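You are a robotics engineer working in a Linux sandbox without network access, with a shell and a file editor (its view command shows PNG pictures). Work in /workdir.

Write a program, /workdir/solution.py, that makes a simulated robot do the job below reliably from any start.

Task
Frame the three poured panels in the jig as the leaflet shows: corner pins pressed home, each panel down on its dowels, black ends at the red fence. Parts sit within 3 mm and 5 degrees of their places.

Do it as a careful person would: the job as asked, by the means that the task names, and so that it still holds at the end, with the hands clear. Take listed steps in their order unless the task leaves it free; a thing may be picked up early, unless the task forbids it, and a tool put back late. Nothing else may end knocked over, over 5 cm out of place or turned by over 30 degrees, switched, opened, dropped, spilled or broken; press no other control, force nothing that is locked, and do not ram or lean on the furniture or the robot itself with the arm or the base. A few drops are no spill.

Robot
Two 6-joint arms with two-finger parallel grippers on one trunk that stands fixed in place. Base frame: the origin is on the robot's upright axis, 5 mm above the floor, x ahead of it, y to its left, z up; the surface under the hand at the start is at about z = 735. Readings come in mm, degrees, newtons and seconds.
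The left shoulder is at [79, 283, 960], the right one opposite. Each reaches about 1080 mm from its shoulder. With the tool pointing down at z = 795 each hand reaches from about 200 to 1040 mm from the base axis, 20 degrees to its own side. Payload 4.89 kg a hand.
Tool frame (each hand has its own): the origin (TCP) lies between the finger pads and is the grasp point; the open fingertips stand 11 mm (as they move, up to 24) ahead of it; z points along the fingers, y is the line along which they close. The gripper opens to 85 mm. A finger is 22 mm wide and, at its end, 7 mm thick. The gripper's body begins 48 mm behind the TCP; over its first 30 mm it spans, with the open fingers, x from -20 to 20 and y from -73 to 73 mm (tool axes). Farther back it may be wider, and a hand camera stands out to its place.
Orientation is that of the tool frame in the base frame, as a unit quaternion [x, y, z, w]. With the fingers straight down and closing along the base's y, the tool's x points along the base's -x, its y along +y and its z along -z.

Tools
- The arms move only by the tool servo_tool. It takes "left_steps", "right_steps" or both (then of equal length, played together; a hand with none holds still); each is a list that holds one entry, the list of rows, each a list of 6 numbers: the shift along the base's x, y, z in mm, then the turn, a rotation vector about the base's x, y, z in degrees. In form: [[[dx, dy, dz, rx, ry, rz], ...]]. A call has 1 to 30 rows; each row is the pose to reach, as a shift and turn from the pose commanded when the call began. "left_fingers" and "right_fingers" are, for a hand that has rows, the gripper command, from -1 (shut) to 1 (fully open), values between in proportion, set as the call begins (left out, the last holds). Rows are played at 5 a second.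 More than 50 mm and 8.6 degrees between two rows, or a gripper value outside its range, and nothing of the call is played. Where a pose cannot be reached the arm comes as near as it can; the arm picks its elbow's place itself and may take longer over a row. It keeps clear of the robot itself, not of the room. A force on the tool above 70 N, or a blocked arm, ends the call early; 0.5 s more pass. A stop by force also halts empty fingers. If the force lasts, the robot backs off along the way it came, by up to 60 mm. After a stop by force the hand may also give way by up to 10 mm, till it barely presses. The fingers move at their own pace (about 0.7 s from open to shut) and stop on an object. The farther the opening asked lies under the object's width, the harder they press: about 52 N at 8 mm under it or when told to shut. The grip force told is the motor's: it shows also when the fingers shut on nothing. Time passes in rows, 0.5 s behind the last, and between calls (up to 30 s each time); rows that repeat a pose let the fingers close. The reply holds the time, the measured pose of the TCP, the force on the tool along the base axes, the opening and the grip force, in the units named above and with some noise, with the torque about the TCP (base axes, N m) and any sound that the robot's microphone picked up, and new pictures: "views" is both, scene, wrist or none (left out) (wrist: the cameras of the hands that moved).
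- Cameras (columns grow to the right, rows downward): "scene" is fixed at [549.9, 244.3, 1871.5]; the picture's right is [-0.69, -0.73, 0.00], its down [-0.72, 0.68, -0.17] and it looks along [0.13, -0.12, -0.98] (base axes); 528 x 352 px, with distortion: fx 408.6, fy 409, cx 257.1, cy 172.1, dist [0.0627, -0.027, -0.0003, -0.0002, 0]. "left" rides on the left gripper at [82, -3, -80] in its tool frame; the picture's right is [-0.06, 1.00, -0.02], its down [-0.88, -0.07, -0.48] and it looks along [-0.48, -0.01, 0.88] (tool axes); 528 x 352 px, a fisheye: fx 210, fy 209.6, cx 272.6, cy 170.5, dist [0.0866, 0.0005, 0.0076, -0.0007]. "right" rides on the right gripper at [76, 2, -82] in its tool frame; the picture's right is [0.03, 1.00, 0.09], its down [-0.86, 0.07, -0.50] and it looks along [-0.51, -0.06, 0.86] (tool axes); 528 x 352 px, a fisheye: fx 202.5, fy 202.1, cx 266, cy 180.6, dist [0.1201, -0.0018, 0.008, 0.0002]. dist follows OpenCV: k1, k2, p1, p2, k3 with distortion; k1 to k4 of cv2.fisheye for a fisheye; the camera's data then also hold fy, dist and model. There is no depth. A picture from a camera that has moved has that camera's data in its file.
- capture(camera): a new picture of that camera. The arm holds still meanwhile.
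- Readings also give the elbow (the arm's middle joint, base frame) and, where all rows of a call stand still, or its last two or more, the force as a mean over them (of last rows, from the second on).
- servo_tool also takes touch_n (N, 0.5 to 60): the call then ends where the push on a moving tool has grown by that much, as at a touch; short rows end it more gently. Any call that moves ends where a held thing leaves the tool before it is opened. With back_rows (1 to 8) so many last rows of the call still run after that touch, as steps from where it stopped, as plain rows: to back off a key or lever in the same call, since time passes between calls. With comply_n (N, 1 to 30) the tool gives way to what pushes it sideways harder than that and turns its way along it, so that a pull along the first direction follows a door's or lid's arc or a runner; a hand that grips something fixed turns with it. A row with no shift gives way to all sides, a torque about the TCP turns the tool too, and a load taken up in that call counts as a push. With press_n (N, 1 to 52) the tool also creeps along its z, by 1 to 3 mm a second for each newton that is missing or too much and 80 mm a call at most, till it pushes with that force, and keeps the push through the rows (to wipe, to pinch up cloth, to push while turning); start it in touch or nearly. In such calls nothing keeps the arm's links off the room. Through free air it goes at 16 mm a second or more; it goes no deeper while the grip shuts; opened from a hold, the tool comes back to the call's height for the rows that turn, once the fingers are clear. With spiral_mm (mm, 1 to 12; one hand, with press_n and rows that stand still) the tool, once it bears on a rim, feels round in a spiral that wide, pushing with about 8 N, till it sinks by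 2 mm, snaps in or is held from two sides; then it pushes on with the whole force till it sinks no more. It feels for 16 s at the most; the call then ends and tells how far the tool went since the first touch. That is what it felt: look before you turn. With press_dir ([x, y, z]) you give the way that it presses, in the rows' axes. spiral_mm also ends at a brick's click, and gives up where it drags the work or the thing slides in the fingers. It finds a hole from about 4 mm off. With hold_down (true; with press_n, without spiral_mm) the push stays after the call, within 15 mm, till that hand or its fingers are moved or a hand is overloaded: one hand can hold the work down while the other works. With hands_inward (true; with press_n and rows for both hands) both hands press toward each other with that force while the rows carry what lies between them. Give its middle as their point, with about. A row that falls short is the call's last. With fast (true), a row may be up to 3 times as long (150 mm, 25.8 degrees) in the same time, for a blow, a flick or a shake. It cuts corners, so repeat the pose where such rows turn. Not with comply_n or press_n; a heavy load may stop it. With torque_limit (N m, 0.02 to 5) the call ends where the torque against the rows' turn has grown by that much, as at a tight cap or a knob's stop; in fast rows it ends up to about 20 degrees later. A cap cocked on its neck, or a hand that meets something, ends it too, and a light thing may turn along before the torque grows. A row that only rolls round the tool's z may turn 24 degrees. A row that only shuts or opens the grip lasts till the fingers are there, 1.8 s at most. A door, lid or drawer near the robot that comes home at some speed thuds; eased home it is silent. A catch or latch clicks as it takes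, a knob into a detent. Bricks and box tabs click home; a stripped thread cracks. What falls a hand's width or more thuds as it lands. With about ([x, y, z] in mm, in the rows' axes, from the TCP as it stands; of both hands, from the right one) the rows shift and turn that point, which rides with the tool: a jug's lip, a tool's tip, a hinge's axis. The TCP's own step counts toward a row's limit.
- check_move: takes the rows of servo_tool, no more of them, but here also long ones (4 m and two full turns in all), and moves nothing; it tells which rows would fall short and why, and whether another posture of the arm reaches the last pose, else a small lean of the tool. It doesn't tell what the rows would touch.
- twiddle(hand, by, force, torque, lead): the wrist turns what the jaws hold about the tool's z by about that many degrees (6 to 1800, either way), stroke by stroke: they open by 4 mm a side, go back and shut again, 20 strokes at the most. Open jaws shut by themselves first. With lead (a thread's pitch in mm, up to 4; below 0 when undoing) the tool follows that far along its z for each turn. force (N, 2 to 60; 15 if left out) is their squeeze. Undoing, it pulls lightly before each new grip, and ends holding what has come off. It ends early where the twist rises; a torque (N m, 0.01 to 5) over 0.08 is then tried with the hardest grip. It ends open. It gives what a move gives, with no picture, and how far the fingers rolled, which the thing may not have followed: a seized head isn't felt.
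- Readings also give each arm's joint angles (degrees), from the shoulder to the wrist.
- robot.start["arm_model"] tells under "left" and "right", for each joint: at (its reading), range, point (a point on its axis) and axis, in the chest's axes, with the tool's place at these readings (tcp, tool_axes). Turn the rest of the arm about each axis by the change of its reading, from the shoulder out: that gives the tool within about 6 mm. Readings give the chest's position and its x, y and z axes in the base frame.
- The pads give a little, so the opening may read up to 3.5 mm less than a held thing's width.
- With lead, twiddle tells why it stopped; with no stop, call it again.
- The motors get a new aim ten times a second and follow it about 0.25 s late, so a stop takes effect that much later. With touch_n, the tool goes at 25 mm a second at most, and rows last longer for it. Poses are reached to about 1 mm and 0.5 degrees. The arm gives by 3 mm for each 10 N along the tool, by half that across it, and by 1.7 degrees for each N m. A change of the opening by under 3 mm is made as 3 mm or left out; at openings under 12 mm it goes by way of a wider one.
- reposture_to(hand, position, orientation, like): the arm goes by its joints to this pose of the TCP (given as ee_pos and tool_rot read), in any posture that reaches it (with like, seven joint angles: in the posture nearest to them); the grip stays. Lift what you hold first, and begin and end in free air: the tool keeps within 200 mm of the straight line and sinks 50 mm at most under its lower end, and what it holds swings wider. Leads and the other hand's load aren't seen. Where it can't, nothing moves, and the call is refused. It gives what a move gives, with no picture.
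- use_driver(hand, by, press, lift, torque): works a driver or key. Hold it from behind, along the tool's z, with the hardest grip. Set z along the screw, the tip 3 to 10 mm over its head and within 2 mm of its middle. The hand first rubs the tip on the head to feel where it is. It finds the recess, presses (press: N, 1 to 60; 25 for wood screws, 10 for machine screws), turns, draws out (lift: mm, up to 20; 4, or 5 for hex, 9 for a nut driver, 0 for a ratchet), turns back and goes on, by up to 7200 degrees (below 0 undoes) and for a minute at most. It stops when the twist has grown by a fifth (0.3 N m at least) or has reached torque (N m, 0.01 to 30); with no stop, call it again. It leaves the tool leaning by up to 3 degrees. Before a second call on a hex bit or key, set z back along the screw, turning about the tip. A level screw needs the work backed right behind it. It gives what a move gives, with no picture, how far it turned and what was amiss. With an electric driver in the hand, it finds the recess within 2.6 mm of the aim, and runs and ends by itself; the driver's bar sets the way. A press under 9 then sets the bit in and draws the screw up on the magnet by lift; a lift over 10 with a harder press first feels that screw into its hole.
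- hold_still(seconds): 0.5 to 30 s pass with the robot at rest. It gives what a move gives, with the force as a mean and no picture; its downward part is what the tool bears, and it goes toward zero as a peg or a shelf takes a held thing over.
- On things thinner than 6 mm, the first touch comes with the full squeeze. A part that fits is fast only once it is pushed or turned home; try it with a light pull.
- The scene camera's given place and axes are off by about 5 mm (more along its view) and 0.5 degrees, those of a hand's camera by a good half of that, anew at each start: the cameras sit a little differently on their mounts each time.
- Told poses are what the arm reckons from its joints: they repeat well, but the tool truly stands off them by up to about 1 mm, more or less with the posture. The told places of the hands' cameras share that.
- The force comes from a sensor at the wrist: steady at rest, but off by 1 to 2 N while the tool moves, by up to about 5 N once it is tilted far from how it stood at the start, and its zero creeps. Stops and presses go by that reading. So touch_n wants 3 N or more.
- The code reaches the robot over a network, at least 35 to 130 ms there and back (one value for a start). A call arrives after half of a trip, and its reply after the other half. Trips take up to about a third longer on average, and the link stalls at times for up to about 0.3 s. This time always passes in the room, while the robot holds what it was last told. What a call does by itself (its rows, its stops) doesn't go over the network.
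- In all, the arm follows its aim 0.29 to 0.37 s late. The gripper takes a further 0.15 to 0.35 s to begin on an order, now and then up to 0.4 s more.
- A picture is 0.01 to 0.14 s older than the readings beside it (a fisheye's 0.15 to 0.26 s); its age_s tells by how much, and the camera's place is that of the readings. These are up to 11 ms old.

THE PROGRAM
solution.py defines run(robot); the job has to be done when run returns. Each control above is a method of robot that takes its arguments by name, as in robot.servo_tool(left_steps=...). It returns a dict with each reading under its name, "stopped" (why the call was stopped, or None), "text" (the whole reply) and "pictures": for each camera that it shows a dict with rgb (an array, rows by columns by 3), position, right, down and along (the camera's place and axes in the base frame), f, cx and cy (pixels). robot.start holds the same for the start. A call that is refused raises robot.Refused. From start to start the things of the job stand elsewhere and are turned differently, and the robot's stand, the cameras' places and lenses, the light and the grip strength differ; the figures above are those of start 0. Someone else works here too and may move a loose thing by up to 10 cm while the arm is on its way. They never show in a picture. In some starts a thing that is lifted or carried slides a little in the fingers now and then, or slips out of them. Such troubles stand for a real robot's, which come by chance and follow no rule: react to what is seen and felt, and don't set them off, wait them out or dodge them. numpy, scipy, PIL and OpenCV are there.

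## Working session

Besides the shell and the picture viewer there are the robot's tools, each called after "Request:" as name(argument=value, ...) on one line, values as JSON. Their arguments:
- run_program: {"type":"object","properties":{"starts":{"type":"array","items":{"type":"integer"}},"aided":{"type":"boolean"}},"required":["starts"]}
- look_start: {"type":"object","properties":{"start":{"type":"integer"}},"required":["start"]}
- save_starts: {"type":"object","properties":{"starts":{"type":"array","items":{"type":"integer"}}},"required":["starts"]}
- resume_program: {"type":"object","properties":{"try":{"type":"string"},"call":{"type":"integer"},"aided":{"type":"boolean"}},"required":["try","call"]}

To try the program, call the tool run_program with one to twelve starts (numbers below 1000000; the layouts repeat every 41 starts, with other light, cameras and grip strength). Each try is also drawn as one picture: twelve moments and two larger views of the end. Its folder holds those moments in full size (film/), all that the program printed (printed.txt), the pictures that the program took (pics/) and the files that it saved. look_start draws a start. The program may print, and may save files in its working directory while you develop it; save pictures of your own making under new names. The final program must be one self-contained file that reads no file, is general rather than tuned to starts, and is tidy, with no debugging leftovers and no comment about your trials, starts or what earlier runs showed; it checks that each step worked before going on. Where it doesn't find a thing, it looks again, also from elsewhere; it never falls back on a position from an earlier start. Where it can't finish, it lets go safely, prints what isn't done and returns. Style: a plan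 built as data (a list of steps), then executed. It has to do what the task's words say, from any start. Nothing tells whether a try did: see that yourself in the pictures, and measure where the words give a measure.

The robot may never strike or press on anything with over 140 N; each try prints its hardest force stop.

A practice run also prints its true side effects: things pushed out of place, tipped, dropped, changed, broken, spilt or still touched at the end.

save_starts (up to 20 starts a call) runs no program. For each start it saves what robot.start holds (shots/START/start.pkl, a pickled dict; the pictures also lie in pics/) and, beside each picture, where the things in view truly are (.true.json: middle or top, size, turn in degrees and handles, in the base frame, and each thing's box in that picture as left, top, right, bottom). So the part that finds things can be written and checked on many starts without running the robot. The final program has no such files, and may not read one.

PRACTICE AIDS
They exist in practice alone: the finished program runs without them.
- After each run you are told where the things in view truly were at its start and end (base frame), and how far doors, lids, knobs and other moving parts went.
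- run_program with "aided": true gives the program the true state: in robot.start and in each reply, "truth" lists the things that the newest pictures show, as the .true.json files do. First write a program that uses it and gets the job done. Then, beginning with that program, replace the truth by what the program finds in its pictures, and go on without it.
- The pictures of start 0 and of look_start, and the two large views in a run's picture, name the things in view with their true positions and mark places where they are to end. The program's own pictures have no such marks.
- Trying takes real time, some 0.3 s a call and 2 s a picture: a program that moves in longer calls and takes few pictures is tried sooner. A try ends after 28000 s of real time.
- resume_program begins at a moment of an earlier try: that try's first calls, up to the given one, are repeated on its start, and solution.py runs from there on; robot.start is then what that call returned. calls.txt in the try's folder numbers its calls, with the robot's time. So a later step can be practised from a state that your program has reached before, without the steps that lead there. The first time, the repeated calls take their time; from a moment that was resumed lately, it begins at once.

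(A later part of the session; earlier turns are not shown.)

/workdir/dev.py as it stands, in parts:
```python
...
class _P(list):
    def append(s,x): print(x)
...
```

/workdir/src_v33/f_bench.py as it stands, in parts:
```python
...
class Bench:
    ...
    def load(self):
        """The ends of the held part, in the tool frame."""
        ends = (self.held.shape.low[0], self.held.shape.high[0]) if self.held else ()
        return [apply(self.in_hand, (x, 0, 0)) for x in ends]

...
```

Request:
run_program(starts=[6000,6007,6014,6021,6028,6035,6042,6049,6056,6063,6070,6077])

```text
start 6000: the program ran to its end; ended at 729 s after 426 calls; force stops 0; side effects: none; picture: runs/033_start6000/film.png
truly, at the start (base frame, mm): framing jig middle [735.0, 49.0, 744.0], turned -52.0 degrees; long frame bar middle [964.0, 246.0, 750.0], turned 128.0 degrees; short frame bar middle [1051.0, 329.0, 750.0], turned 128.0 degrees; long frame bar middle [887.0, 214.0, 750.0], turned -50.0 degrees; short frame bar middle [1003.0, 305.0, 750.0], turned 126.0 degrees; purple poured panel middle [476.0, -275.0, 750.0], turned -128.0 degrees; pink poured panel middle [622.0, -162.0, 750.0], turned 48.0 degrees; teal poured panel middle [590.0, -252.0, 750.0], turned -115.0 degrees; corner pin middle [565.0, -49.0, 742.0], turned -166.0 degrees; corner pin middle [476.0, -163.0, 748.0], turned -159.0 degrees; corner pin middle [395.0, -58.0, 742.0], turned -80.0 degrees; corner pin middle [373.0, -107.0, 742.0], turned 58.0 degrees; yellow towel middle [703.0, -429.0, 760.0], its own corners [[662.0, -332.0, 757.0], [632.0, -447.0, 736.0], [783.0, -489.0, 736.0], [708.0, -339.0, 736.0]], 19% lying open; panel board middle [538.0, -208.0, 748.0], turned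 -129.0 degrees; framing leaflet middle [1012.0, -178.0, 863.0], turned -140.0 degrees
truly, at the end (base frame, mm): framing jig middle [735.0, 49.0, 744.0], turned -51.0 degrees; long frame bar middle [792.0, 95.0, 756.0], turned 129.0 degrees; short frame bar middle [811.0, -45.0, 756.0], turned -141.0 degrees; long frame bar middle [677.0, 2.0, 756.0], turned -51.0 degrees; short frame bar middle [659.0, 142.0, 756.0], turned 39.0 degrees; purple poured panel middle [691.0, 102.0, 763.0], turned -51.0 degrees; pink poured panel middle [734.0, 49.0, 763.0], turned -51.0 degrees; teal poured panel middle [777.0, -4.0, 763.0], turned -51.0 degrees; corner pin middle [590.0, 87.0, 761.0], turned -145.0 degrees; corner pin middle [727.0, 198.0, 761.0], turned -163.0 degrees; corner pin middle [742.0, -101.0, 761.0], turned 163.0 degrees; corner pin middle [880.0, 11.0, 761.0], turned 130.0 degrees; framing leaflet middle [1012.0, -178.0, 863.0], turned -140.0 degrees; frame bar board middle [959.0, 272.0, 738.0], turned -142.0 degrees; panel board middle [538.0, -208.0, 748.0], turned -129.0 degrees
Done: the frame is pinned and the three panels are seated.

start 6007: the program ran to its end; ended at 710 s after 423 calls; force stops 0; side effects: none; picture: runs/033_start6007/film.png
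truly, at the start (base frame, mm): framing jig middle [453.0, 432.0, 740.0], turned -11.0 degrees; long frame bar middle [495.0, 717.0, 746.0], turned -179.0 degrees; short frame bar middle [465.0, 852.0, 746.0], turned 11.0 degrees; long frame bar middle [502.0, 638.0, 746.0], turned -179.0 degrees; short frame bar middle [532.0, 790.0, 746.0], turned -175.0 degrees; purple poured panel middle [521.0, 173.0, 746.0], turned -103.0 degrees; pink poured panel middle [567.0, -2.0, 746.0], turned -74.0 degrees; teal poured panel middle [584.0, 91.0, 746.0], turned -91.0 degrees; corner pin middle [306.0, 203.0, 738.0], turned -73.0 degrees; corner pin middle [462.0, 124.0, 743.0], turned -98.0 degrees; corner pin middle [311.0, 83.0, 738.0], turned -157.0 degrees; corner pin middle [395.0, 20.0, 751.0], turned 8.0 degrees; panel board middle [516.0, 93.0, 743.0], turned -96.0 degrees; frame bar board middle [505.0, 734.0, 735.0], turned -92.0 degrees; yellow towel middle [777.0, 34.0, 756.0], its own corners [[680.0, 77.0, 753.0], [737.0, -27.0, 732.0], [876.0, 46.0, 732.0], [719.0, 103.0, 732.0]], 19% lying open; hour marker middle [610.0, 927.0, 747.0], turned 87.0 degrees
truly, at the end (base frame, mm): framing jig middle [453.0, 436.0, 740.0], turned -10.0 degrees; long frame bar middle [467.0, 506.0, 751.0], turned 170.0 degrees; short frame bar middle [339.0, 457.0, 751.0], turned 80.0 degrees; long frame bar middle [441.0, 365.0, 751.0], turned -10.0 degrees; short frame bar middle [569.0, 415.0, 751.0], turned -100.0 degrees; purple poured panel middle [389.0, 447.0, 758.0], turned -10.0 degrees; pink poured panel middle [454.0, 435.0, 758.0], turned -10.0 degrees; teal poured panel middle [519.0, 424.0, 758.0], turned -10.0 degrees; corner pin middle [323.0,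 372.0, 756.0], turned -82.0 degrees; corner pin middle [354.0, 541.0, 756.0], turned -6.0 degrees; corner pin middle [554.0, 330.0, 756.0], turned -110.0 degrees; corner pin middle [584.0, 500.0, 756.0], turned 118.0 degrees; framing leaflet middle [848.0, 399.0, 869.0], turned -98.0 degrees; frame bar board middle [505.0, 734.0, 735.0], turned -92.0 degrees; panel board middle [516.0, 93.0, 743.0], turned -96.0 degrees
Done: the frame is pinned and the three panels are seated.

start 6014: the program ran to its end; ended at 758 s after 440 calls; force stops 0; side effects: none; picture: runs/033_start6014/film.png
truly, at the start (base frame, mm): framing jig middle [741.0, 82.0, 748.0], turned -143.0 degrees; long frame bar middle [939.0, 310.0, 754.0], turned 127.0 degrees; short frame bar middle [1023.0, 445.0, 754.0], turned -47.0 degrees; long frame bar middle [853.0, 301.0, 754.0], turned -53.0 degrees; short frame bar middle [1011.0, 354.0, 754.0], turned 116.0 degrees; teal poured panel middle [582.0, -92.0, 754.0], turned -141.0 degrees; pink poured panel middle [510.0, -150.0, 754.0], turned -161.0 degrees; purple poured panel middle [473.0, -249.0, 754.0], turned 26.0 degrees; corner pin middle [485.0, 85.0, 746.0], turned 138.0 degrees; corner pin middle [462.0, -62.0, 751.0], turned -113.0 degrees; corner pin middle [394.0, -72.0, 751.0], turned 111.0 degrees; corner pin middle [340.0, -35.0, 751.0], turned 69.0 degrees; panel board middle [490.0, -124.0, 751.0], turned -141.0 degrees; frame bar board middle [965.0, 315.0, 741.0], turned -145.0 degrees; yellow towel middle [654.0, -383.0, 762.0], its own corners [[618.0, -285.0, 760.0], [583.0, -398.0, 739.0], [731.0, -447.0, 739.0], [664.0, -294.0, 739.0]], 19% lying open
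truly, at the end (base frame, mm): framing jig middle [739.0, 83.0, 748.0], turned -145.0 degrees; long frame bar middle [786.0, 16.0, 761.0], turned 35.0 degrees; short frame bar middle [630.0, 7.0, 761.0], turned 125.0 degrees; long frame bar middle [693.0, 150.0, 761.0], turned -145.0 degrees; short frame bar middle [849.0, 159.0, 761.0], turned 125.0 degrees; teal poured panel middle [802.0, 126.0, 768.0], turned -145.0 degrees; pink poured panel middle [740.0, 83.0, 768.0], turned -145.0 degrees; purple poured panel middle [678.0, 40.0, 768.0], turned -145.0 degrees; corner pin middle [905.0, 79.0, 766.0], turned 167.0 degrees; corner pin middle [574.0, 87.0, 766.0], turned -135.0 degrees; corner pin middle [686.0, -74.0, 766.0], turned 113.0 degrees; corner pin middle [793.0, 240.0, 766.0], turned 147.0 degrees; framing leaflet middle [926.0, -127.0, 876.0], turned -139.0 degrees; frame bar board middle [965.0, 315.0, 741.0], turned -145.0 degrees; teal t-shirt middle [1180.0, 126.0, 770.0], its own corners (two of the hem, then the upper outer ends) [[1125.0, 182.0, 739.0], [1179.0, 134.0, 739.0], [1139.0, 24.0, 739.0], [1202.0, 218.0, 739.0]], the middle of its top edge [1219.0, 48.0, 743.0], 20% lying open
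Setback (seat the left panel): the fingers met something beside the panel
Done: the frame is pinned and the three panels are seated.

start 6021: the program ran to its end; ended at 724 s after 421 calls; force stops 0; side effects: none; picture: runs/033_start6021/film.png
truly, at the start (base frame, mm): framing jig middle [600.0, 470.0, 754.0], turned -89.0 degrees; long frame bar middle [580.0, 779.0, 760.0], turned 170.0 degrees; short frame bar middle [499.0, 906.0, 760.0], turned 6.0 degrees; long frame bar middle [568.0, 683.0, 760.0], turned 177.0 degrees; short frame bar middle [589.0, 855.0, 760.0], turned -172.0 degrees; pink poured panel middle [632.0, 219.0, 759.0], turned -79.0 degrees; purple poured panel middle [656.0, 69.0, 759.0], turned 99.0 degrees; teal poured panel middle [702.0, 146.0, 759.0], turned 80.0 degrees; corner pin middle [436.0, 260.0, 751.0], turned -139.0 degrees; corner pin middle [542.0, 221.0, 757.0], turned 70.0 degrees; corner pin middle [439.0, 129.0, 751.0], turned 84.0 degrees; corner pin middle [588.0, 122.0, 757.0], turned 176.0 degrees; panel board middle [626.0, 151.0, 757.0], turned -95.0 degrees; frame bar board middle [575.0, 783.0, 748.0], turned -95.0 degrees; yellow towel middle [896.0, 130.0, 770.0], its own corners [[798.0, 168.0, 767.0], [859.0, 67.0, 746.0], [995.0, 146.0, 746.0], [834.0, 196.0, 746.0]], 19% lying open
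truly, at the end (base frame, mm): framing jig middle [600.0, 475.0, 754.0], turned -88.0 degrees; long frame bar middle [672.0, 478.0, 765.0], turned 92.0 degrees; short frame bar middle [605.0, 359.0, 765.0], turned 2.0 degrees; long frame bar middle [529.0, 472.0, 765.0], turned -88.0 degrees; short frame bar middle [596.0, 591.0, 765.0], turned -178.0 degrees; pink poured panel middle [598.0, 540.0, 772.0], turned -88.0 degrees; purple poured panel middle [601.0, 475.0, 772.0], turned -88.0 degrees; teal poured panel middle [603.0, 410.0, 772.0], turned -87.0 degrees; corner pin middle [681.0, 594.0, 770.0], turned -69.0 degrees; corner pin middle [511.0, 587.0, 770.0], turned -73.0 degrees; corner pin middle [690.0, 362.0, 770.0], turned -116.0 degrees; corner pin middle [520.0, 356.0, 770.0], turned -94.0 degrees; framing leaflet middle [908.0, 483.0, 885.0], turned -89.0 degrees; frame bar board middle [575.0, 783.0, 748.0], turned -95.0 degrees; panel board middle [626.0, 151.0, 757.0], turned -95.0 degrees
Done: the frame is pinned and the three panels are seated.

start 6028: the program ran to its end; ended at 726 s after 435 calls; force stops 0; side effects: none; picture: runs/033_start6028/film.png
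truly, at the start (base frame, mm): framing jig middle [724.0, 9.0, 741.0], turned -133.0 degrees; long frame bar middle [923.0, 221.0, 747.0], turned 134.0 degrees; short frame bar middle [999.0, 292.0, 747.0], turned 136.0 degrees; long frame bar middle [842.0, 195.0, 747.0], turned -46.0 degrees; short frame bar middle [974.0, 249.0, 747.0], turned 133.0 degrees; teal poured panel middle [481.0, -320.0, 746.0], turned -135.0 degrees; pink poured panel middle [603.0, -197.0, 746.0], turned -124.0 degrees; purple poured panel middle [558.0, -258.0, 746.0], turned -120.0 degrees; corner pin middle [534.0, -75.0, 744.0], turned 29.0 degrees; corner pin middle [461.0, -175.0, 744.0], turned 130.0 degrees; corner pin middle [343.0, -133.0, 737.0], turned 52.0 degrees; corner pin middle [413.0, -239.0, 744.0], turned -61.0 degrees; yellow towel middle [687.0, -468.0, 756.0], its own corners [[644.0, -372.0, 753.0], [616.0, -487.0, 732.0], [768.0, -527.0, 732.0], [690.0, -378.0, 732.0]], 19% lying open; framing leaflet middle [983.0, -238.0, 856.0], turned -139.0 degrees; panel board middle [530.0, -228.0, 744.0], turned -127.0 degrees; frame bar board middle [932.0, 230.0, 735.0], turned -136.0 degrees
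truly, at the end (base frame, mm): framing jig middle [711.0, 14.0, 741.0], turned -138.0 degrees; long frame bar middle [761.0, -43.0, 752.0], turned 42.0 degrees; short frame bar middle [619.0, -69.0, 752.0], turned -48.0 degrees; long frame bar middle [660.0, 69.0, 752.0], turned -138.0 degrees; short frame bar middle [802.0, 96.0, 752.0], turned -48.0 degrees; teal poured panel middle [762.0, 59.0, 759.0], turned -138.0 degrees; pink poured panel middle [711.0, 13.0, 759.0], turned -138.0 degrees; purple poured panel middle [659.0, -34.0, 759.0], turned -138.0 degrees; corner pin middle [741.0, 163.0, 757.0], turned -162.0 degrees; corner pin middle [862.0, 29.0, 757.0], turned 158.0 degrees; corner pin middle [680.0, -136.0, 757.0], turned 116.0 degrees; corner pin middle [559.0, -2.0, 757.0], turned -158.0 degrees; framing leaflet middle [983.0, -238.0, 856.0], turned -139.0 degrees; frame bar board middle [932.0, 230.0, 735.0], turned -136.0 degrees; panel board middle [530.0, -228.0, 744.0], turned -127.0 degrees
Done: the frame is pinned and the three panels are seated.

start 6035: the program ran to its end; ended at 667 s after 412 calls; force stops 0; side effects: none; picture: runs/033_start6035/film.png
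truly, at the start (base frame, mm): framing jig middle [622.0, 493.0, 753.0], turned -96.0 degrees; long frame bar middle [601.0, 787.0, 759.0], turned 171.0 degrees; short frame bar middle [657.0, 905.0, 759.0], turned 171.0 degrees; long frame bar middle [617.0, 701.0, 759.0], turned -16.0 degrees; short frame bar middle [655.0, 855.0, 759.0], turned 177.0 degrees; teal poured panel middle [584.0, 259.0, 759.0], turned -77.0 degrees; pink poured panel middle [601.0, 190.0, 759.0], turned 103.0 degrees; purple poured panel middle [644.0, 103.0, 759.0], turned 88.0 degrees; corner pin middle [442.0, 273.0, 756.0], turned 48.0 degrees; corner pin middle [474.0, 194.0, 756.0], turned 4.0 degrees; corner pin middle [455.0, 152.0, 780.0], turned 25.0 degrees; corner pin middle [396.0, 71.0, 749.0], turned 174.0 degrees; panel board middle [569.0, 173.0, 756.0], turned -80.0 degrees; frame bar board middle [619.0, 802.0, 747.0], turned -101.0 degrees; yellow towel middle [880.0, 96.0, 769.0], its own corners [[787.0, 145.0, 766.0], [836.0, 37.0, 745.0], [980.0, 100.0, 745.0], [827.0, 168.0, 745.0]], 19% lying open
truly, at the end (base frame, mm): framing jig middle [623.0, 494.0, 753.0], turned -96.0 degrees; long frame bar middle [696.0, 486.0, 765.0], turned 84.0 degrees; short frame bar middle [610.0, 375.0, 765.0], turned 174.0 degrees; long frame bar middle [550.0, 502.0, 765.0], turned -96.0 degrees; short frame bar middle [636.0, 612.0, 765.0], turned 174.0 degrees; teal poured panel middle [630.0, 561.0, 771.0], turned -96.0 degrees; pink poured panel middle [623.0, 494.0, 771.0], turned -96.0 degrees; purple poured panel middle [616.0, 427.0, 771.0], turned -96.0 degrees; corner pin middle [549.0, 622.0, 769.0], turned -92.0 degrees; corner pin middle [723.0, 603.0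, 769.0], turned -124.0 degrees; corner pin middle [522.0, 385.0, 769.0], turned 48.0 degrees; corner pin middle [697.0, 366.0, 769.0], turned -100.0 degrees; framing leaflet middle [907.0, 468.0, 870.0], turned -105.0 degrees; frame bar board middle [619.0, 802.0, 747.0], turned -101.0 degrees; panel board middle [569.0, 173.0, 756.0], turned -80.0 degrees
Setback (seat the far long bar): stopped in row 7 (left hand): the held thing left the tool; the commanded pose is now the measured one
Done: the frame is pinned and the three panels are seated.

start 6042: the program ran to its end; ended at 772 s after 462 calls; force stops 0; side effects: none; picture: runs/033_start6042/film.png
truly, at the start (base frame, mm): framing jig middle [536.0, 369.0, 749.0], turned -96.0 degrees; long frame bar middle [546.0, 659.0, 755.0], turned 176.0 degrees; short frame bar middle [574.0, 814.0, 755.0], turned -177.0 degrees; long frame bar middle [565.0, 575.0, 755.0], turned -174.0 degrees; short frame bar middle [564.0, 751.0, 755.0], turned -5.0 degrees; pink poured panel middle [489.0, 52.0, 755.0], turned 80.0 degrees; purple poured panel middle [505.0, -20.0, 755.0], turned -100.0 degrees; teal poured panel middle [519.0, 127.0, 755.0], turned 67.0 degrees; corner pin middle [401.0, 128.0, 752.0], turned -158.0 degrees; corner pin middle [390.0, 73.0, 752.0], turned -106.0 degrees; corner pin middle [323.0, 12.0, 752.0], turned -98.0 degrees; corner pin middle [403.0, -12.0, 752.0], turned 78.0 degrees; panel board middle [483.0, 67.0, 752.0], turned -100.0 degrees; frame bar board middle [555.0, 677.0, 743.0], turned -95.0 degrees; yellow towel middle [799.0, -29.0, 764.0], its own corners [[706.0, 20.0, 761.0], [756.0, -88.0, 740.0], [899.0, -23.0, 740.0], [746.0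, 44.0, 740.0]], 19% lying open; framing leaflet middle [806.0, 292.0, 865.0], turned -90.0 degrees
truly, at the end (base frame, mm): framing jig middle [525.0, 369.0, 749.0], turned -97.0 degrees; long frame bar middle [602.0, 361.0, 761.0], turned 83.0 degrees; short frame bar middle [511.0, 245.0, 761.0], turned 173.0 degrees; long frame bar middle [449.0, 378.0, 761.0], turned -97.0 degrees; short frame bar middle [539.0, 494.0, 761.0], turned -7.0 degrees; pink poured panel middle [533.0, 440.0, 768.0], turned -97.0 degrees; purple poured panel middle [526.0, 370.0, 768.0], turned -97.0 degrees; teal poured panel middle [517.0, 300.0, 768.0], turned -96.0 degrees; corner pin middle [631.0, 484.0, 766.0], turned -107.0 degrees; corner pin middle [419.0, 255.0, 766.0], turned -96.0 degrees; corner pin middle [448.0, 505.0, 766.0], turned -66.0 degrees; corner pin middle [602.0, 234.0, 766.0], turned -116.0 degrees; framing leaflet middle [806.0, 292.0, 865.0], turned -90.0 degrees; frame bar board middle [555.0, 677.0, 743.0], turned -95.0 degrees; panel board middle [483.0, 67.0, 752.0], turned -100.0 degrees
Setback (seat the left short bar): stopped in row 8 (left hand): the held thing left the tool; the commanded pose is now the measured one
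Done: the frame is pinned and the three panels are seated.

start 6049: the program ran to its end; ended at 836 s after 497 calls; force stops 0; side effects: none; picture: runs/033_start6049/film.png
truly, at the start (base frame, mm): framing jig middle [668.0, 7.0, 755.0], turned -50.0 degrees; long frame bar middle [883.0, 240.0, 762.0], turned 146.0 degrees; short frame bar middle [961.0, 322.0, 762.0], turned 134.0 degrees; long frame bar middle [828.0, 167.0, 762.0], turned -50.0 degrees; short frame bar middle [948.0, 267.0, 762.0], turned 140.0 degrees; pink poured panel middle [401.0, -388.0, 760.0], turned 149.0 degrees; purple poured panel middle [541.0, -243.0, 761.0], turned 42.0 degrees; teal poured panel middle [510.0, -334.0, 761.0], turned 59.0 degrees; corner pin middle [486.0, -77.0, 752.0], turned -55.0 degrees; corner pin middle [407.0, -226.0, 759.0], turned -163.0 degrees; corner pin middle [414.0, -245.0, 759.0], turned 45.0 degrees; corner pin middle [340.0, -296.0, 759.0], turned -65.0 degrees; yellow towel middle [646.0, -487.0, 771.0], its own corners [[600.0, -392.0, 769.0], [576.0, -509.0, 748.0], [729.0, -543.0, 748.0], [646.0, -397.0, 748.0]], 19% lying open; panel board middle [481.0, -277.0, 759.0], turned -135.0 degrees; framing leaflet middle [933.0, -247.0, 872.0], turned -135.0 degrees
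truly, at the end (base frame, mm): framing jig middle [668.0, 7.0, 755.0], turned -50.0 degrees; long frame bar middle [723.0, 53.0, 767.0], turned 130.0 degrees; short frame bar middle [593.0, 96.0, 767.0], turned 40.0 degrees; long frame bar middle [613.0, -39.0, 767.0], turned -50.0 degrees; short frame bar middle [743.0, -83.0, 767.0], turned -140.0 degrees; pink poured panel middle [626.0, 57.0, 773.0], turned -50.0 degrees; purple poured panel middle [668.0, 7.0, 773.0], turned -50.0 degrees; teal poured panel middle [709.0, -44.0, 773.0], turned -50.0 degrees; corner pin middle [527.0, 41.0, 771.0], turned -139.0 degrees; corner pin middle [677.0, -138.0, 771.0], turned 104.0 degrees; corner pin middle [659.0, 151.0, 771.0], turned -158.0 degrees; corner pin middle [808.0, -28.0, 771.0], turned -114.0 degrees; framing leaflet middle [933.0, -247.0, 872.0], turned -135.0 degrees; frame bar board middle [896.0, 235.0, 750.0], turned -130.0 degrees; teal t-shirt middle [1117.0, 74.0, 779.0], its own corners (two of the hem, then the upper outer ends) [[1056.0, 124.0, 748.0], [1114.0, 82.0, 748.0], [1086.0, -32.0, 748.0], [1129.0, 167.0, 748.0]], the middle of its top edge [1163.0, 1.0, 752.0], 20% lying open
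Setback (seat the left short bar): the fingers met something beside the short bar
Setback (seat the near right pin): stopped in row 9 (left hand): the held thing left the tool; the commanded pose is now the measured one
Done: the frame is pinned and the three panels are seated.

start 6056: the program ran to its end; ended at 744 s after 466 calls; force stops 0; side effects: none; picture: runs/033_start6056/film.png
truly, at the start (base frame, mm): framing jig middle [510.0, 84.0, 743.0], turned -179.0 degrees; long frame bar middle [500.0, 344.0, 749.0], turned -179.0 degrees; short frame bar middle [504.0, 464.0, 749.0], turned -178.0 degrees; long frame bar middle [495.0, 268.0, 749.0], turned -180.0 degrees; short frame bar middle [496.0, 413.0, 749.0], turned 10.0 degrees; pink poured panel middle [579.0, -262.0, 750.0], turned 94.0 degrees; purple poured panel middle [599.0, -171.0, 750.0], turned -85.0 degrees; teal poured panel middle [572.0, -341.0, 750.0], turned 97.0 degrees; corner pin middle [444.0, -125.0, 747.0], turned -172.0 degrees; corner pin middle [379.0, -266.0, 739.0], turned 86.0 degrees; corner pin middle [476.0, -321.0, 747.0], turned 95.0 degrees; corner pin middle [423.0, -365.0, 747.0], turned 136.0 degrees; frame bar board middle [497.0, 360.0, 737.0], turned -88.0 degrees; panel board middle [546.0, -250.0, 747.0], turned -93.0 degrees; yellow towel middle [834.0, -300.0, 758.0], its own corners [[735.0, -265.0, 756.0], [800.0, -364.0, 735.0], [933.0, -280.0, 735.0], [771.0, -236.0, 735.0]], 19% lying open; framing leaflet middle [871.0, 36.0, 867.0], turned -96.0 degrees
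truly, at the end (base frame, mm): framing jig middle [453.0, 60.0, 743.0], turned -178.0 degrees; long frame bar middle [456.0, -19.0, 756.0], turned 2.0 degrees; short frame bar middle [324.0, 56.0, 756.0], turned 92.0 degrees; long frame bar middle [451.0, 139.0, 756.0], turned -178.0 degrees; short frame bar middle [583.0, 65.0, 756.0], turned -88.0 degrees; pink poured panel middle [527.0, 62.0, 763.0], turned -178.0 degrees; purple poured panel middle [454.0, 60.0, 763.0], turned -178.0 degrees; teal poured panel middle [381.0, 58.0, 763.0], turned -178.0 degrees; corner pin middle [580.0, 160.0, 761.0], turned -165.0 degrees; corner pin middle [586.0, -31.0, 761.0], turned 136.0 degrees; corner pin middle [321.0, 151.0, 761.0], turned -119.0 degrees; corner pin middle [327.0, -40.0, 761.0], turned 26.0 degrees; framing leaflet middle [871.0, 36.0, 867.0], turned -96.0 degrees; frame bar board middle [497.0, 360.0, 737.0], turned -88.0 degrees; panel board middle [546.0, -250.0, 747.0], turned -93.0 degrees
Setback (seat the far right pin): stopped in row 20 (left hand): the held thing left the tool; the commanded pose is now the measured one
Done: the frame is pinned and the three panels are seated.

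start 6063: the program ran to its end; ended at 696 s after 437 calls; force stops 0; side effects: none; picture: runs/033_start6063/film.png
truly, at the start (base frame, mm): framing jig middle [707.0, -47.0, 741.0], turned -135.0 degrees; long frame bar middle [932.0, 174.0, 747.0], turned -44.0 degrees; short frame bar middle [1006.0, 257.0, 747.0], turned -43.0 degrees; long frame bar middle [888.0, 103.0, 747.0], turned 132.0 degrees; short frame bar middle [1004.0, 195.0, 747.0], turned 138.0 degrees; pink poured panel middle [516.0, -275.0, 746.0], turned -129.0 degrees; purple poured panel middle [609.0, -264.0, 746.0], turned -131.0 degrees; teal poured panel middle [446.0, -355.0, 746.0], turned -130.0 degrees; corner pin middle [470.0, -37.0, 738.0], turned -12.0 degrees; corner pin middle [460.0, -150.0, 744.0], turned 51.0 degrees; corner pin middle [394.0, -85.0, 738.0], turned -90.0 degrees; corner pin middle [378.0, -235.0, 744.0], turned 51.0 degrees; yellow towel middle [633.0, -509.0, 757.0], its own corners [[601.0, -409.0, 754.0], [561.0, -520.0, 733.0], [708.0, -576.0, 733.0], [646.0, -420.0, 733.0]], 19% lying open; panel board middle [480.0, -263.0, 744.0], turned -132.0 degrees; frame bar board middle [948.0, 163.0, 735.0], turned -143.0 degrees; framing leaflet middle [940.0, -307.0, 867.0], turned -135.0 degrees
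truly, at the end (base frame, mm): framing jig middle [708.0, -48.0, 741.0], turned -135.0 degrees; long frame bar middle [758.0, -97.0, 752.0], turned 45.0 degrees; short frame bar middle [626.0, -129.0, 752.0], turned 135.0 degrees; long frame bar middle [657.0, 2.0, 752.0], turned -135.0 degrees; short frame bar middle [789.0, 34.0, 752.0], turned 135.0 degrees; pink poured panel middle [753.0, -1.0, 758.0], turned -135.0 degrees; purple poured panel middle [707.0, -47.0, 758.0], turned -135.0 degrees; teal poured panel middle [662.0, -94.0, 758.0], turned -135.0 degrees; corner pin middle [728.0, 94.0, 756.0], turned -180.0 degrees; corner pin middle [849.0, -25.0, 756.0], turned 107.0 degrees; corner pin middle [566.0, -70.0, 756.0], turned -171.0 degrees; corner pin middle [686.0, -189.0, 756.0], turned 121.0 degrees; frame bar board middle [948.0, 163.0, 735.0], turned -143.0 degrees; framing leaflet middle [940.0, -307.0, 867.0], turned -135.0 degrees; panel board middle [480.0, -263.0, 744.0], turned -132.0 degrees
Done: the frame is pinned and the three panels are seated.

start 6070: the program ran to its end; ended at 697 s after 416 calls; force stops 1, the hardest at 101 N; side effects: none; picture: runs/033_start6070/film.png
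truly, at the start (base frame, mm): framing jig middle [491.0, 464.0, 756.0], turned -95.0 degrees; long frame bar middle [503.0, 739.0, 761.0], turned 177.0 degrees; short frame bar middle [585.0, 893.0, 756.0], turned 173.0 degrees; long frame bar middle [491.0, 659.0, 761.0], turned 178.0 degrees; short frame bar middle [529.0, 814.0, 761.0], turned 170.0 degrees; teal poured panel middle [443.0, 90.0, 761.0], turned -89.0 degrees; pink poured panel middle [476.0, 169.0, 761.0], turned -111.0 degrees; purple poured panel middle [484.0, 236.0, 761.0], turned -108.0 degrees; corner pin middle [298.0, 230.0, 754.0], turned 175.0 degrees; corner pin middle [334.0, 216.0, 767.0], turned 95.0 degrees; corner pin middle [290.0, 127.0, 759.0], turned 113.0 degrees; corner pin middle [323.0, 22.0, 753.0], turned -49.0 degrees; panel board middle [447.0, 173.0, 759.0], turned -97.0 degrees; yellow towel middle [765.0, 74.0, 771.0], its own corners [[670.0, 120.0, 768.0], [724.0, 13.0, 748.0], [865.0, 82.0, 748.0], [710.0, 144.0, 748.0]], 19% lying open; frame bar board middle [503.0, 752.0, 750.0], turned -93.0 degrees
truly, at the end (base frame, mm): framing jig middle [515.0, 477.0, 756.0], turned -91.0 degrees; long frame bar middle [589.0, 476.0, 767.0], turned 89.0 degrees; short frame bar middle [513.0, 356.0, 767.0], turned 179.0 degrees; long frame bar middle [440.0, 478.0, 767.0], turned -91.0 degrees; short frame bar middle [517.0, 599.0, 767.0], turned 179.0 degrees; teal poured panel middle [516.0, 545.0, 774.0], turned -91.0 degrees; pink poured panel middle [514.0, 478.0, 774.0], turned -91.0 degrees; purple poured panel middle [514.0, 409.0, 774.0], turned -91.0 degrees; corner pin middle [423.0, 357.0, 772.0], turned -44.0 degrees; corner pin middle [606.0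, 597.0, 772.0], turned -145.0 degrees; corner pin middle [428.0, 600.0, 772.0], turned -57.0 degrees; corner pin middle [602.0, 354.0, 772.0], turned -117.0 degrees; framing leaflet middle [767.0, 406.0, 871.0], turned -106.0 degrees; frame bar board middle [503.0, 752.0, 750.0], turned -93.0 degrees; panel board middle [447.0, 173.0, 759.0], turned -97.0 degrees; teal t-shirt middle [787.0, 805.0, 779.0], its own corners (two of the hem, then the upper outer ends) [[708.0, 807.0, 748.0], [781.0, 810.0, 748.0], [829.0, 703.0, 748.0], [739.0, 886.0, 748.0]], the middle of its top edge [869.0, 777.0, 752.0], 20% lying open
Setback (measure the jig): the jig could not be measured
Done: the frame is pinned and the three panels are seated.

start 6077: the program ran to its end; ended at 807 s after 463 calls; force stops 0; side effects: none; picture: runs/033_start6077/film.png
truly, at the start (base frame, mm): framing jig middle [601.0, 474.0, 750.0], turned -96.0 degrees; long frame bar middle [586.0, 772.0, 756.0], turned 171.0 degrees; short frame bar middle [611.0, 894.0, 756.0], turned -179.0 degrees; long frame bar middle [536.0, 685.0, 756.0], turned 176.0 degrees; short frame bar middle [602.0, 839.0, 756.0], turned 174.0 degrees; teal poured panel middle [592.0, 256.0, 756.0], turned -96.0 degrees; pink poured panel middle [578.0, 13.0, 756.0], turned 125.0 degrees; purple poured panel middle [553.0, 142.0, 756.0], turned -91.0 degrees; corner pin middle [442.0, 283.0, 753.0], turned 143.0 degrees; corner pin middle [476.0, 221.0, 753.0], turned -75.0 degrees; corner pin middle [435.0, 159.0, 753.0], turned 58.0 degrees; corner pin middle [418.0, 46.0, 753.0], turned 117.0 degrees; panel board middle [541.0, 160.0, 753.0], turned -96.0 degrees; frame bar board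 middle [599.0, 793.0, 743.0], turned -95.0 degrees
truly, at the end (base frame, mm): framing jig middle [602.0, 474.0, 750.0], turned -96.0 degrees; long frame bar middle [683.0, 466.0, 762.0], turned 84.0 degrees; short frame bar middle [616.0, 606.0, 762.0], turned 174.0 degrees; long frame bar middle [522.0, 483.0, 762.0], turned -96.0 degrees; short frame bar middle [589.0, 343.0, 762.0], turned 174.0 degrees; teal poured panel middle [611.0, 549.0, 770.0], turned -96.0 degrees; pink poured panel middle [603.0, 474.0, 770.0], turned -96.0 degrees; purple poured panel middle [595.0, 400.0, 770.0], turned -96.0 degrees; corner pin middle [520.0, 616.0, 768.0], turned -83.0 degrees; corner pin middle [713.0, 595.0, 768.0], turned -100.0 degrees; corner pin middle [493.0, 354.0, 768.0], turned -108.0 degrees; corner pin middle [685.0, 333.0, 768.0], turned -137.0 degrees; framing leaflet middle [928.0, 413.0, 869.0], turned -113.0 degrees; frame bar board middle [599.0, 793.0, 743.0], turned -95.0 degrees; panel board middle [541.0, 159.0, 753.0], turned -96.0 degrees
Done: the frame is pinned and the three panels are seated.
```

```bash
cd /workdir && ls runs/033_start6056 runs/033_start6056/film; head -c 600 runs/033_start6056/printed.txt; grep -c . runs/033_start6056/calls.txt; sed -n 1,30p runs/033_start6056/calls.txt | cut -c1-100
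```

```text
runs/033_start6056:
calls.txt
film
film.png
pics
printed.txt
solution.py

runs/033_start6056/film:
00_0s.png
01_23s.png
02_64s.png
03_100s.png
04_130s.png
05_171s.png
06_241s.png
07_299s.png
08_370s.png
09_462s.png
10_635s.png
11_744s.png
Setback (seat the far right pin): stopped in row 20 (left hand): the held thing left the tool; the commanded pose is now the measured one
Done: the frame is pinned and the three panels are seated.
466
1 1.5 s servo_tool
2 3.6 s servo_tool
3 6.0 s servo_tool
4 7.9 s servo_tool
5 9.8 s check_move
6 12.5 s servo_tool
7 12.6 s capture
8 14.3 s check_move
9 18.1 s servo_tool
10 18.2 s capture
11 19.6 s check_move
12 23.5 s servo_tool
13 23.6 s capture
14 23.8 s check_move
15 26.1 s servo_tool
16 26.2 s capture
17 26.4 s check_move
18 28.3 s servo_tool
19 28.3 s capture
20 28.6 s check_move
21 32.1 s servo_tool
22 32.2 s capture
23 32.5 s check_move
24 36.2 s servo_tool
25 36.2 s capture
26 36.6 s check_move
27 40.9 s servo_tool
28 41.0 s capture
29 41.7 s check_move
30 45.6 s servo_tool
```

View /workdir/runs/033_start6056/film.png

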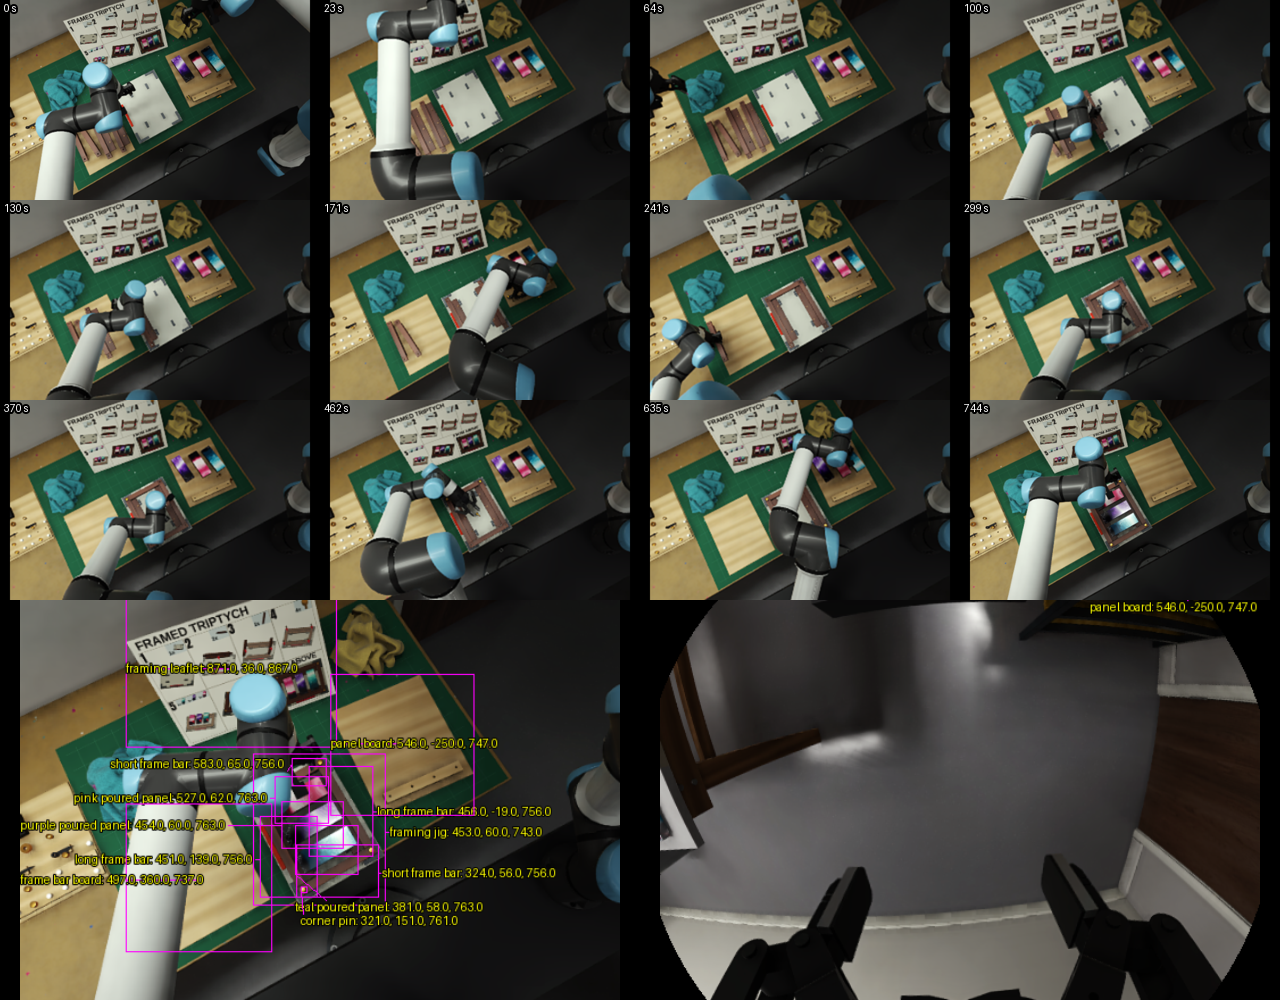

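```bash
cd /workdir && cat > chk.py <<'E'
import numpy as np,cv2,glob,json
# end truth copied from the run's reply: jig(x,y,z,yaw), bars, panels, pins, leaflet
D={
6000:((735,49,744,-51),[(792,95,756,129),(811,-45,756,-141),(677,2,756,-51),(659,142,756,39)],dict(purple=(691,102,763,-51),pink=(734,49,763,-51),teal=(777,-4,763,-51)),[(590,87,761),(727,198,761),(742,-101,761),(880,11,761)],(1012,-178,863)),
6007:((453,436,740,-10),[(467,506,751,170),(339,457,751,80),(441,365,751,-10),(569,415,751,-100)],dict(purple=(389,447,758,-10),pink=(454,435,758,-10),teal=(519,424,758,-10)),[(323,372,756),(354,541,756),(554,330,756),(584,500,756)],(848,399,869)),
6014:((739,83,748,-145),[(786,16,761,35),(630,7,761,125),(693,150,761,-145),(849,159,761,125)],dict(teal=(802,126,768,-145),pink=(740,83,768,-145),purple=(678,40,768,-145)),[(905,79,766),(574,87,766),(686,-74,766),(793,240,766)],(926,-127,876)),
6021:((600,475,754,-88),[(672,478,765,92),(605,359,765,2),(529,472,765,-88),(596,591,765,-178)],dict(pink=(598,540,772,-88),purple=(601,475,772,-88),teal=(603,410,772,-87)),[(681,594,770),(511,587,770),(690,362,770),(520,356,770)],(908,483,885)),
6028:((711,14,741,-138),[(761,-43,752,42),(619,-69,752,-48),(660,69,752,-138),(802,96,752,-48)],dict(teal=(762,59,759,-138),pink=(711,13,759,-138),purple=(659,-34,759,-138)),[(741,163,757),(862,29,757),(680,-136,757),(559,-2,757)],(983,-238,856)),
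6035:((623,494,753,-96),[(696,486,765,84),(610,375,765,174),(550,502,765,-96),(636,612,765,174)],dict(teal=(630,561,771,-96),pink=(623,494,771,-96),purple=(616,427,771,-96)),[(549,622,769),(723,603,769),(522,385,769),(697,366,769)],(907,468,870)),
6042:((525,369,749,-97),[(602,361,761,83),(511,245,761,173),(449,378,761,-97),(539,494,761,-7)],dict(pink=(533,440,768,-97),purple=(526,370,768,-97),teal=(517,300,768,-96)),[(631,484,766),(419,255,766),(448,505,766),(602,234,766)],(806,292,865)),
6049:((668,7,755,-50),[(723,53,767,130),(593,96,767,40),(613,-39,767,-50),(743,-83,767,-140)],dict(pink=(626,57,773,-50),purple=(668,7,773,-50),teal=(709,-44,773,-50)),[(527,41,771),(677,-138,771),(659,151,771),(808,-28,771)],(933,-247,872)),
6056:((453,60,743,-178),[(456,-19,756,2),(324,56,756,92),(451,139,756,-178),(583,65,756,-88)],dict(pink=(527,62,763,-178),purple=(454,60,763,-178),teal=(381,58,763,-178)),[(580,160,761),(586,-31,761),(321,151,761),(327,-40,761)],(871,36,867)),
6063:((708,-48,741,-135),[(758,-97,752,45),(626,-129,752,135),(657,2,752,-135),(789,34,752,135)],dict(pink=(753,-1,758,-135),purple=(707,-47,758,-135),teal=(662,-94,758,-135)),[(728,94,756),(849,-25,756),(566,-70,756),(686,-189,756)],(940,-307,867)),
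6070:((515,477,756,-91),[(589,476,767,89),(513,356,767,179),(440,478,767,-91),(517,599,767,179)],dict(teal=(516,545,774,-91),pink=(514,478,774,-91),purple=(514,409,774,-91)),[(423,357,772),(606,597,772),(428,600,772),(602,354,772)],(767,406,871)),
6077:((602,474,750,-96),[(683,466,762,84),(616,606,762,174),(522,483,762,-96),(589,343,762,174)],dict(teal=(611,549,770,-96),pink=(603,474,770,-96),purple=(595,400,770,-96)),[(520,616,768),(713,595,768),(493,354,768),(685,333,768)],(928,413,869))}
def proj(c,P):
    d=P-np.array(c['position']);X=np.stack([d@np.array(c[k]) for k in('right','down','along')],-1)
    r=np.hypot(X[...,0],X[...,1]);t=np.arctan2(r,X[...,2]);k=c['dist'];td=t*(1+k[0]*t**2+k[1]*t**4+k[2]*t**6+k[3]*t**8)
    return np.float32(c['cx']+c['f']*td*X[...,0]/r),np.float32(c['cy']+c['fy']*td*X[...,1]/r)
tiles=[]
for s,(J,B,Pn,Pi,L) in D.items():
    def loc(p): z=complex(p[0]-J[0],p[1]-J[1])*np.exp(-1j*np.radians(J[3]));return np.array([z.real,z.imag,p[2]-J[2]])
    sc=np.mean([np.hypot(*loc(p)[:2]) for p in Pi])/np.hypot(124,91)
    e=lambda ps,W:max(min(np.linalg.norm(loc(p)-sc*np.array(w)) for w in W) for p in ps)
    eb=e(B,[(0,76.2,15.15-3),(0,-76.2,12.15),(124,0,12.15),(-124,0,12.15)]);ep=e(Pn.values(),[(x,0,19.15) for x in(-70,0,70)]);ei=e(Pi,[(x,y,17.15) for x in(-124,124) for y in(-91,91)])
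    order=sorted(Pn,key=lambda k:loc(Pn[k])[0])
    print(s,f'scale {sc:.2f} worst mm: bars {eb:.1f} panels {ep:.1f} pins {ei:.1f}; panel yaw off',max(abs((p[3]-J[3]+180)%360-180) for p in Pn.values()),order)
    F=sorted(glob.glob(f'runs/033_start{s}/pics/*left.png'),key=lambda f:int(f.split('/')[-1].split('_')[0]));C=lambda f:json.load(open(f[:-3]+'json'))
    u,v=np.meshgrid(np.linspace(-160,160,260),np.linspace(125,-125,200));z=(u+1j*v)*sc*np.exp(1j*np.radians(J[3]))
    end=cv2.remap(cv2.imread(F[-1]),*proj(C(F[-1]),np.stack([z.real+J[0],z.imag+J[1],0*u+J[2]+20],-1)),cv2.INTER_CUBIC)
    def off(f): c=C(f);d=np.subtract(L,c['position']);return -d@np.array(c['along'])/np.linalg.norm(d)
    f=min(F[1:8],key=off);x,y=proj(C(f),np.array(L,float));im=cv2.getRectSubPix(cv2.imread(f),(260,200),(float(x)+15,float(y)+10))
    t=np.hstack([im,end]);cv2.putText(t,str(s),(3,15),0,.5,(0,255,255));tiles.append(t)
cv2.imwrite('o.png',np.vstack([np.hstack(tiles[i:i+3]) for i in range(0,12,3)]))
E
python chk.py
```

```text
6000 scale 0.97 worst mm: bars 1.0 panels 1.2 pins 1.1; panel yaw off 0 ['purple', 'pink', 'teal']
6007 scale 0.95 worst mm: bars 1.8 panels 1.4 pins 1.5; panel yaw off 0 ['purple', 'pink', 'teal']
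6014 scale 1.08 worst mm: bars 1.1 panels 1.4 pins 0.9; panel yaw off 0 ['teal', 'pink', 'purple']
6021 scale 0.93 worst mm: bars 1.0 panels 1.0 pins 1.0; panel yaw off 1 ['pink', 'purple', 'teal']
6028 scale 0.99 worst mm: bars 1.6 panels 1.9 pins 1.4; panel yaw off 0 ['teal', 'pink', 'purple']
6035 scale 0.96 worst mm: bars 0.9 panels 0.4 pins 1.6; panel yaw off 0 ['teal', 'pink', 'purple']
6042 scale 1.01 worst mm: bars 1.6 panels 1.6 pins 1.8; panel yaw off 1 ['pink', 'purple', 'teal']
6049 scale 0.94 worst mm: bars 0.8 panels 1.4 pins 0.9; panel yaw off 0 ['pink', 'purple', 'teal']
6056 scale 1.05 worst mm: bars 1.1 panels 1.3 pins 1.1; panel yaw off 0 ['pink', 'purple', 'teal']
6063 scale 0.93 worst mm: bars 1.2 panels 1.6 pins 2.0; panel yaw off 0 ['pink', 'purple', 'teal']
6070 scale 0.98 worst mm: bars 1.2 panels 1.6 pins 1.1; panel yaw off 0 ['teal', 'pink', 'purple']
6077 scale 1.06 worst mm: bars 1.3 panels 1.6 pins 1.4; panel yaw off 0 ['teal', 'pink', 'purple']
```

View /workdir/o.png

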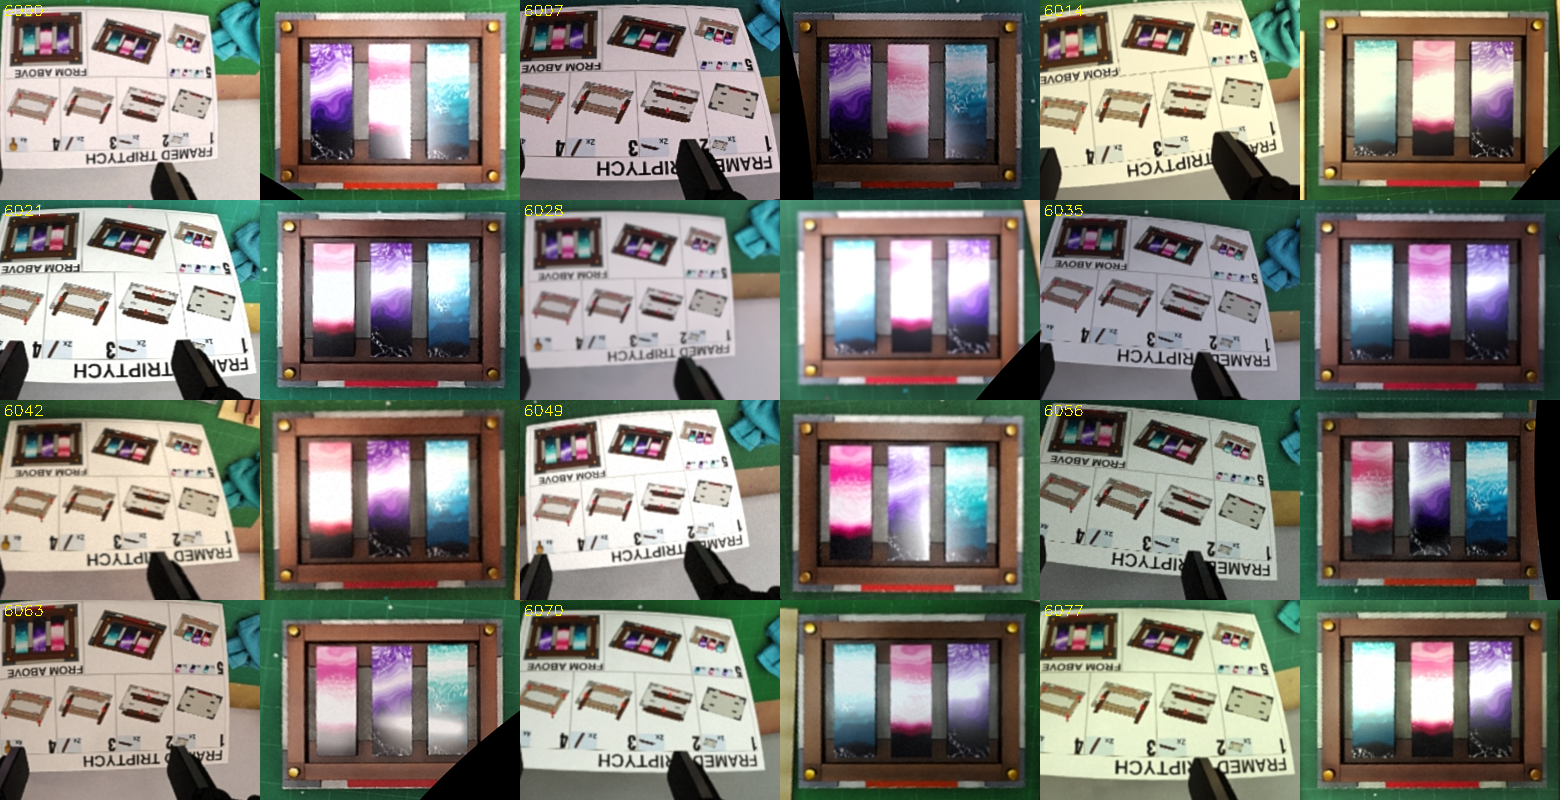

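```bash
cd /workdir && cmp solution.py runs/033_start6077/solution.py && echo same; grep -n -i -E "trace|truth|debug|todo|pickle|open\(|imwrite|imread|sleep|trial|start [0-9]|earlier run" solution.py; grep -n "print(" solution.py; grep -o "#.*" solution.py | grep -v -- "-----" | cut -c1-110
```

```text
same
374:            trials = np.array(list(itertools.product(np.linspace(-1, 1, 15), repeat=3))) * search
375:            trials[:, 2] = np.degrees(trials[:, 2] / shape.high[0])
376:            index = np.rint((trials @ slope[:, :3].T + reach) / Edges.STEP).astype(int)
378:            x[:3] = trials[np.argmax(gain - 0.3 * ((trials / spread[:3]) ** 2).sum(1))]
728:            trial = x + step * way * sign
729:            if (trial[4] == x[4] or abs(trial[4]) < 22) and (value := gain(trial)) > best:
730:                x, best = trial, value
1792:            print(f"Setback ({step.name}): {setback}")
1798:                print(f"Setback while recovering: {setback}")
1807:            print("Not done:", "; ".join(left.name for left in PLAN[done:]))
1809:    print("Done: the frame is pinned and the three panels are seated.")
# The kit at its nominal size; the actual size is measured on the jig. The jig's origin is the middle
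# of its plate's top, with the red fence toward -y. A part's origin is the middle of its underside,
# with x along it; a long bar's ledge lies toward +y, a panel's black end toward -x.
# brass is dark in blue
# the parameters found
# share of the edges in sight that the pictures confirm
# the same for the edges that fix the first parameter: the place along a part
# Hue ranges in the plane of log(red / green) and log(blue / green), and the least strength of each.
# a standing pin may hide its shank
# on its head, it shows its shank above it in the last picture
# mm for each newton of a press
# where it is seated, once it is
# of a panel's ends
# a short bar on its side or its back
# no grip was found where it lies
# roughly, until it is measured on the jig
# a TCP height that clears everything on the table
# the most that are kept in mind, by colour
# the least quality of a fit that counts as seeing a part
# of the panels, in the leaflet's order
# kinds and places of supposed parts that a close look ruled out
# the part in the fingers
# its pose in the tool frame
# where a part slipped out
# the jig may have been moved meanwhile
# its wall looks the same either way round
# only a low view tells which end is up
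# too low to stand in a hole
# the ways round that the part may go in
# a panel's place in the leaflet's order
# the tool's pose in the part's frame
# whether the part can be seated from it, or has to be set down and taken anew
# how much wider the fingers are as they come down
# whether the fingertips feel for the ground first
# Where bars and panels are held: best distance from the middle, place across, fingertips' height, width.
# square or endwise holds best
# Heights of a held part over its seat: below the first it is in, above the second it may ride on a rim,
# and below the third it may merely be a tight fit.
# how the held part is held
# the tool's pose where it was taken
# places from which parts were taken
# draw the lower finger out from under it
# A short bar comes down outside the long bars' shoulders and is slid in against them.
# let go at once or under load, it may spring out of a tight hole
```

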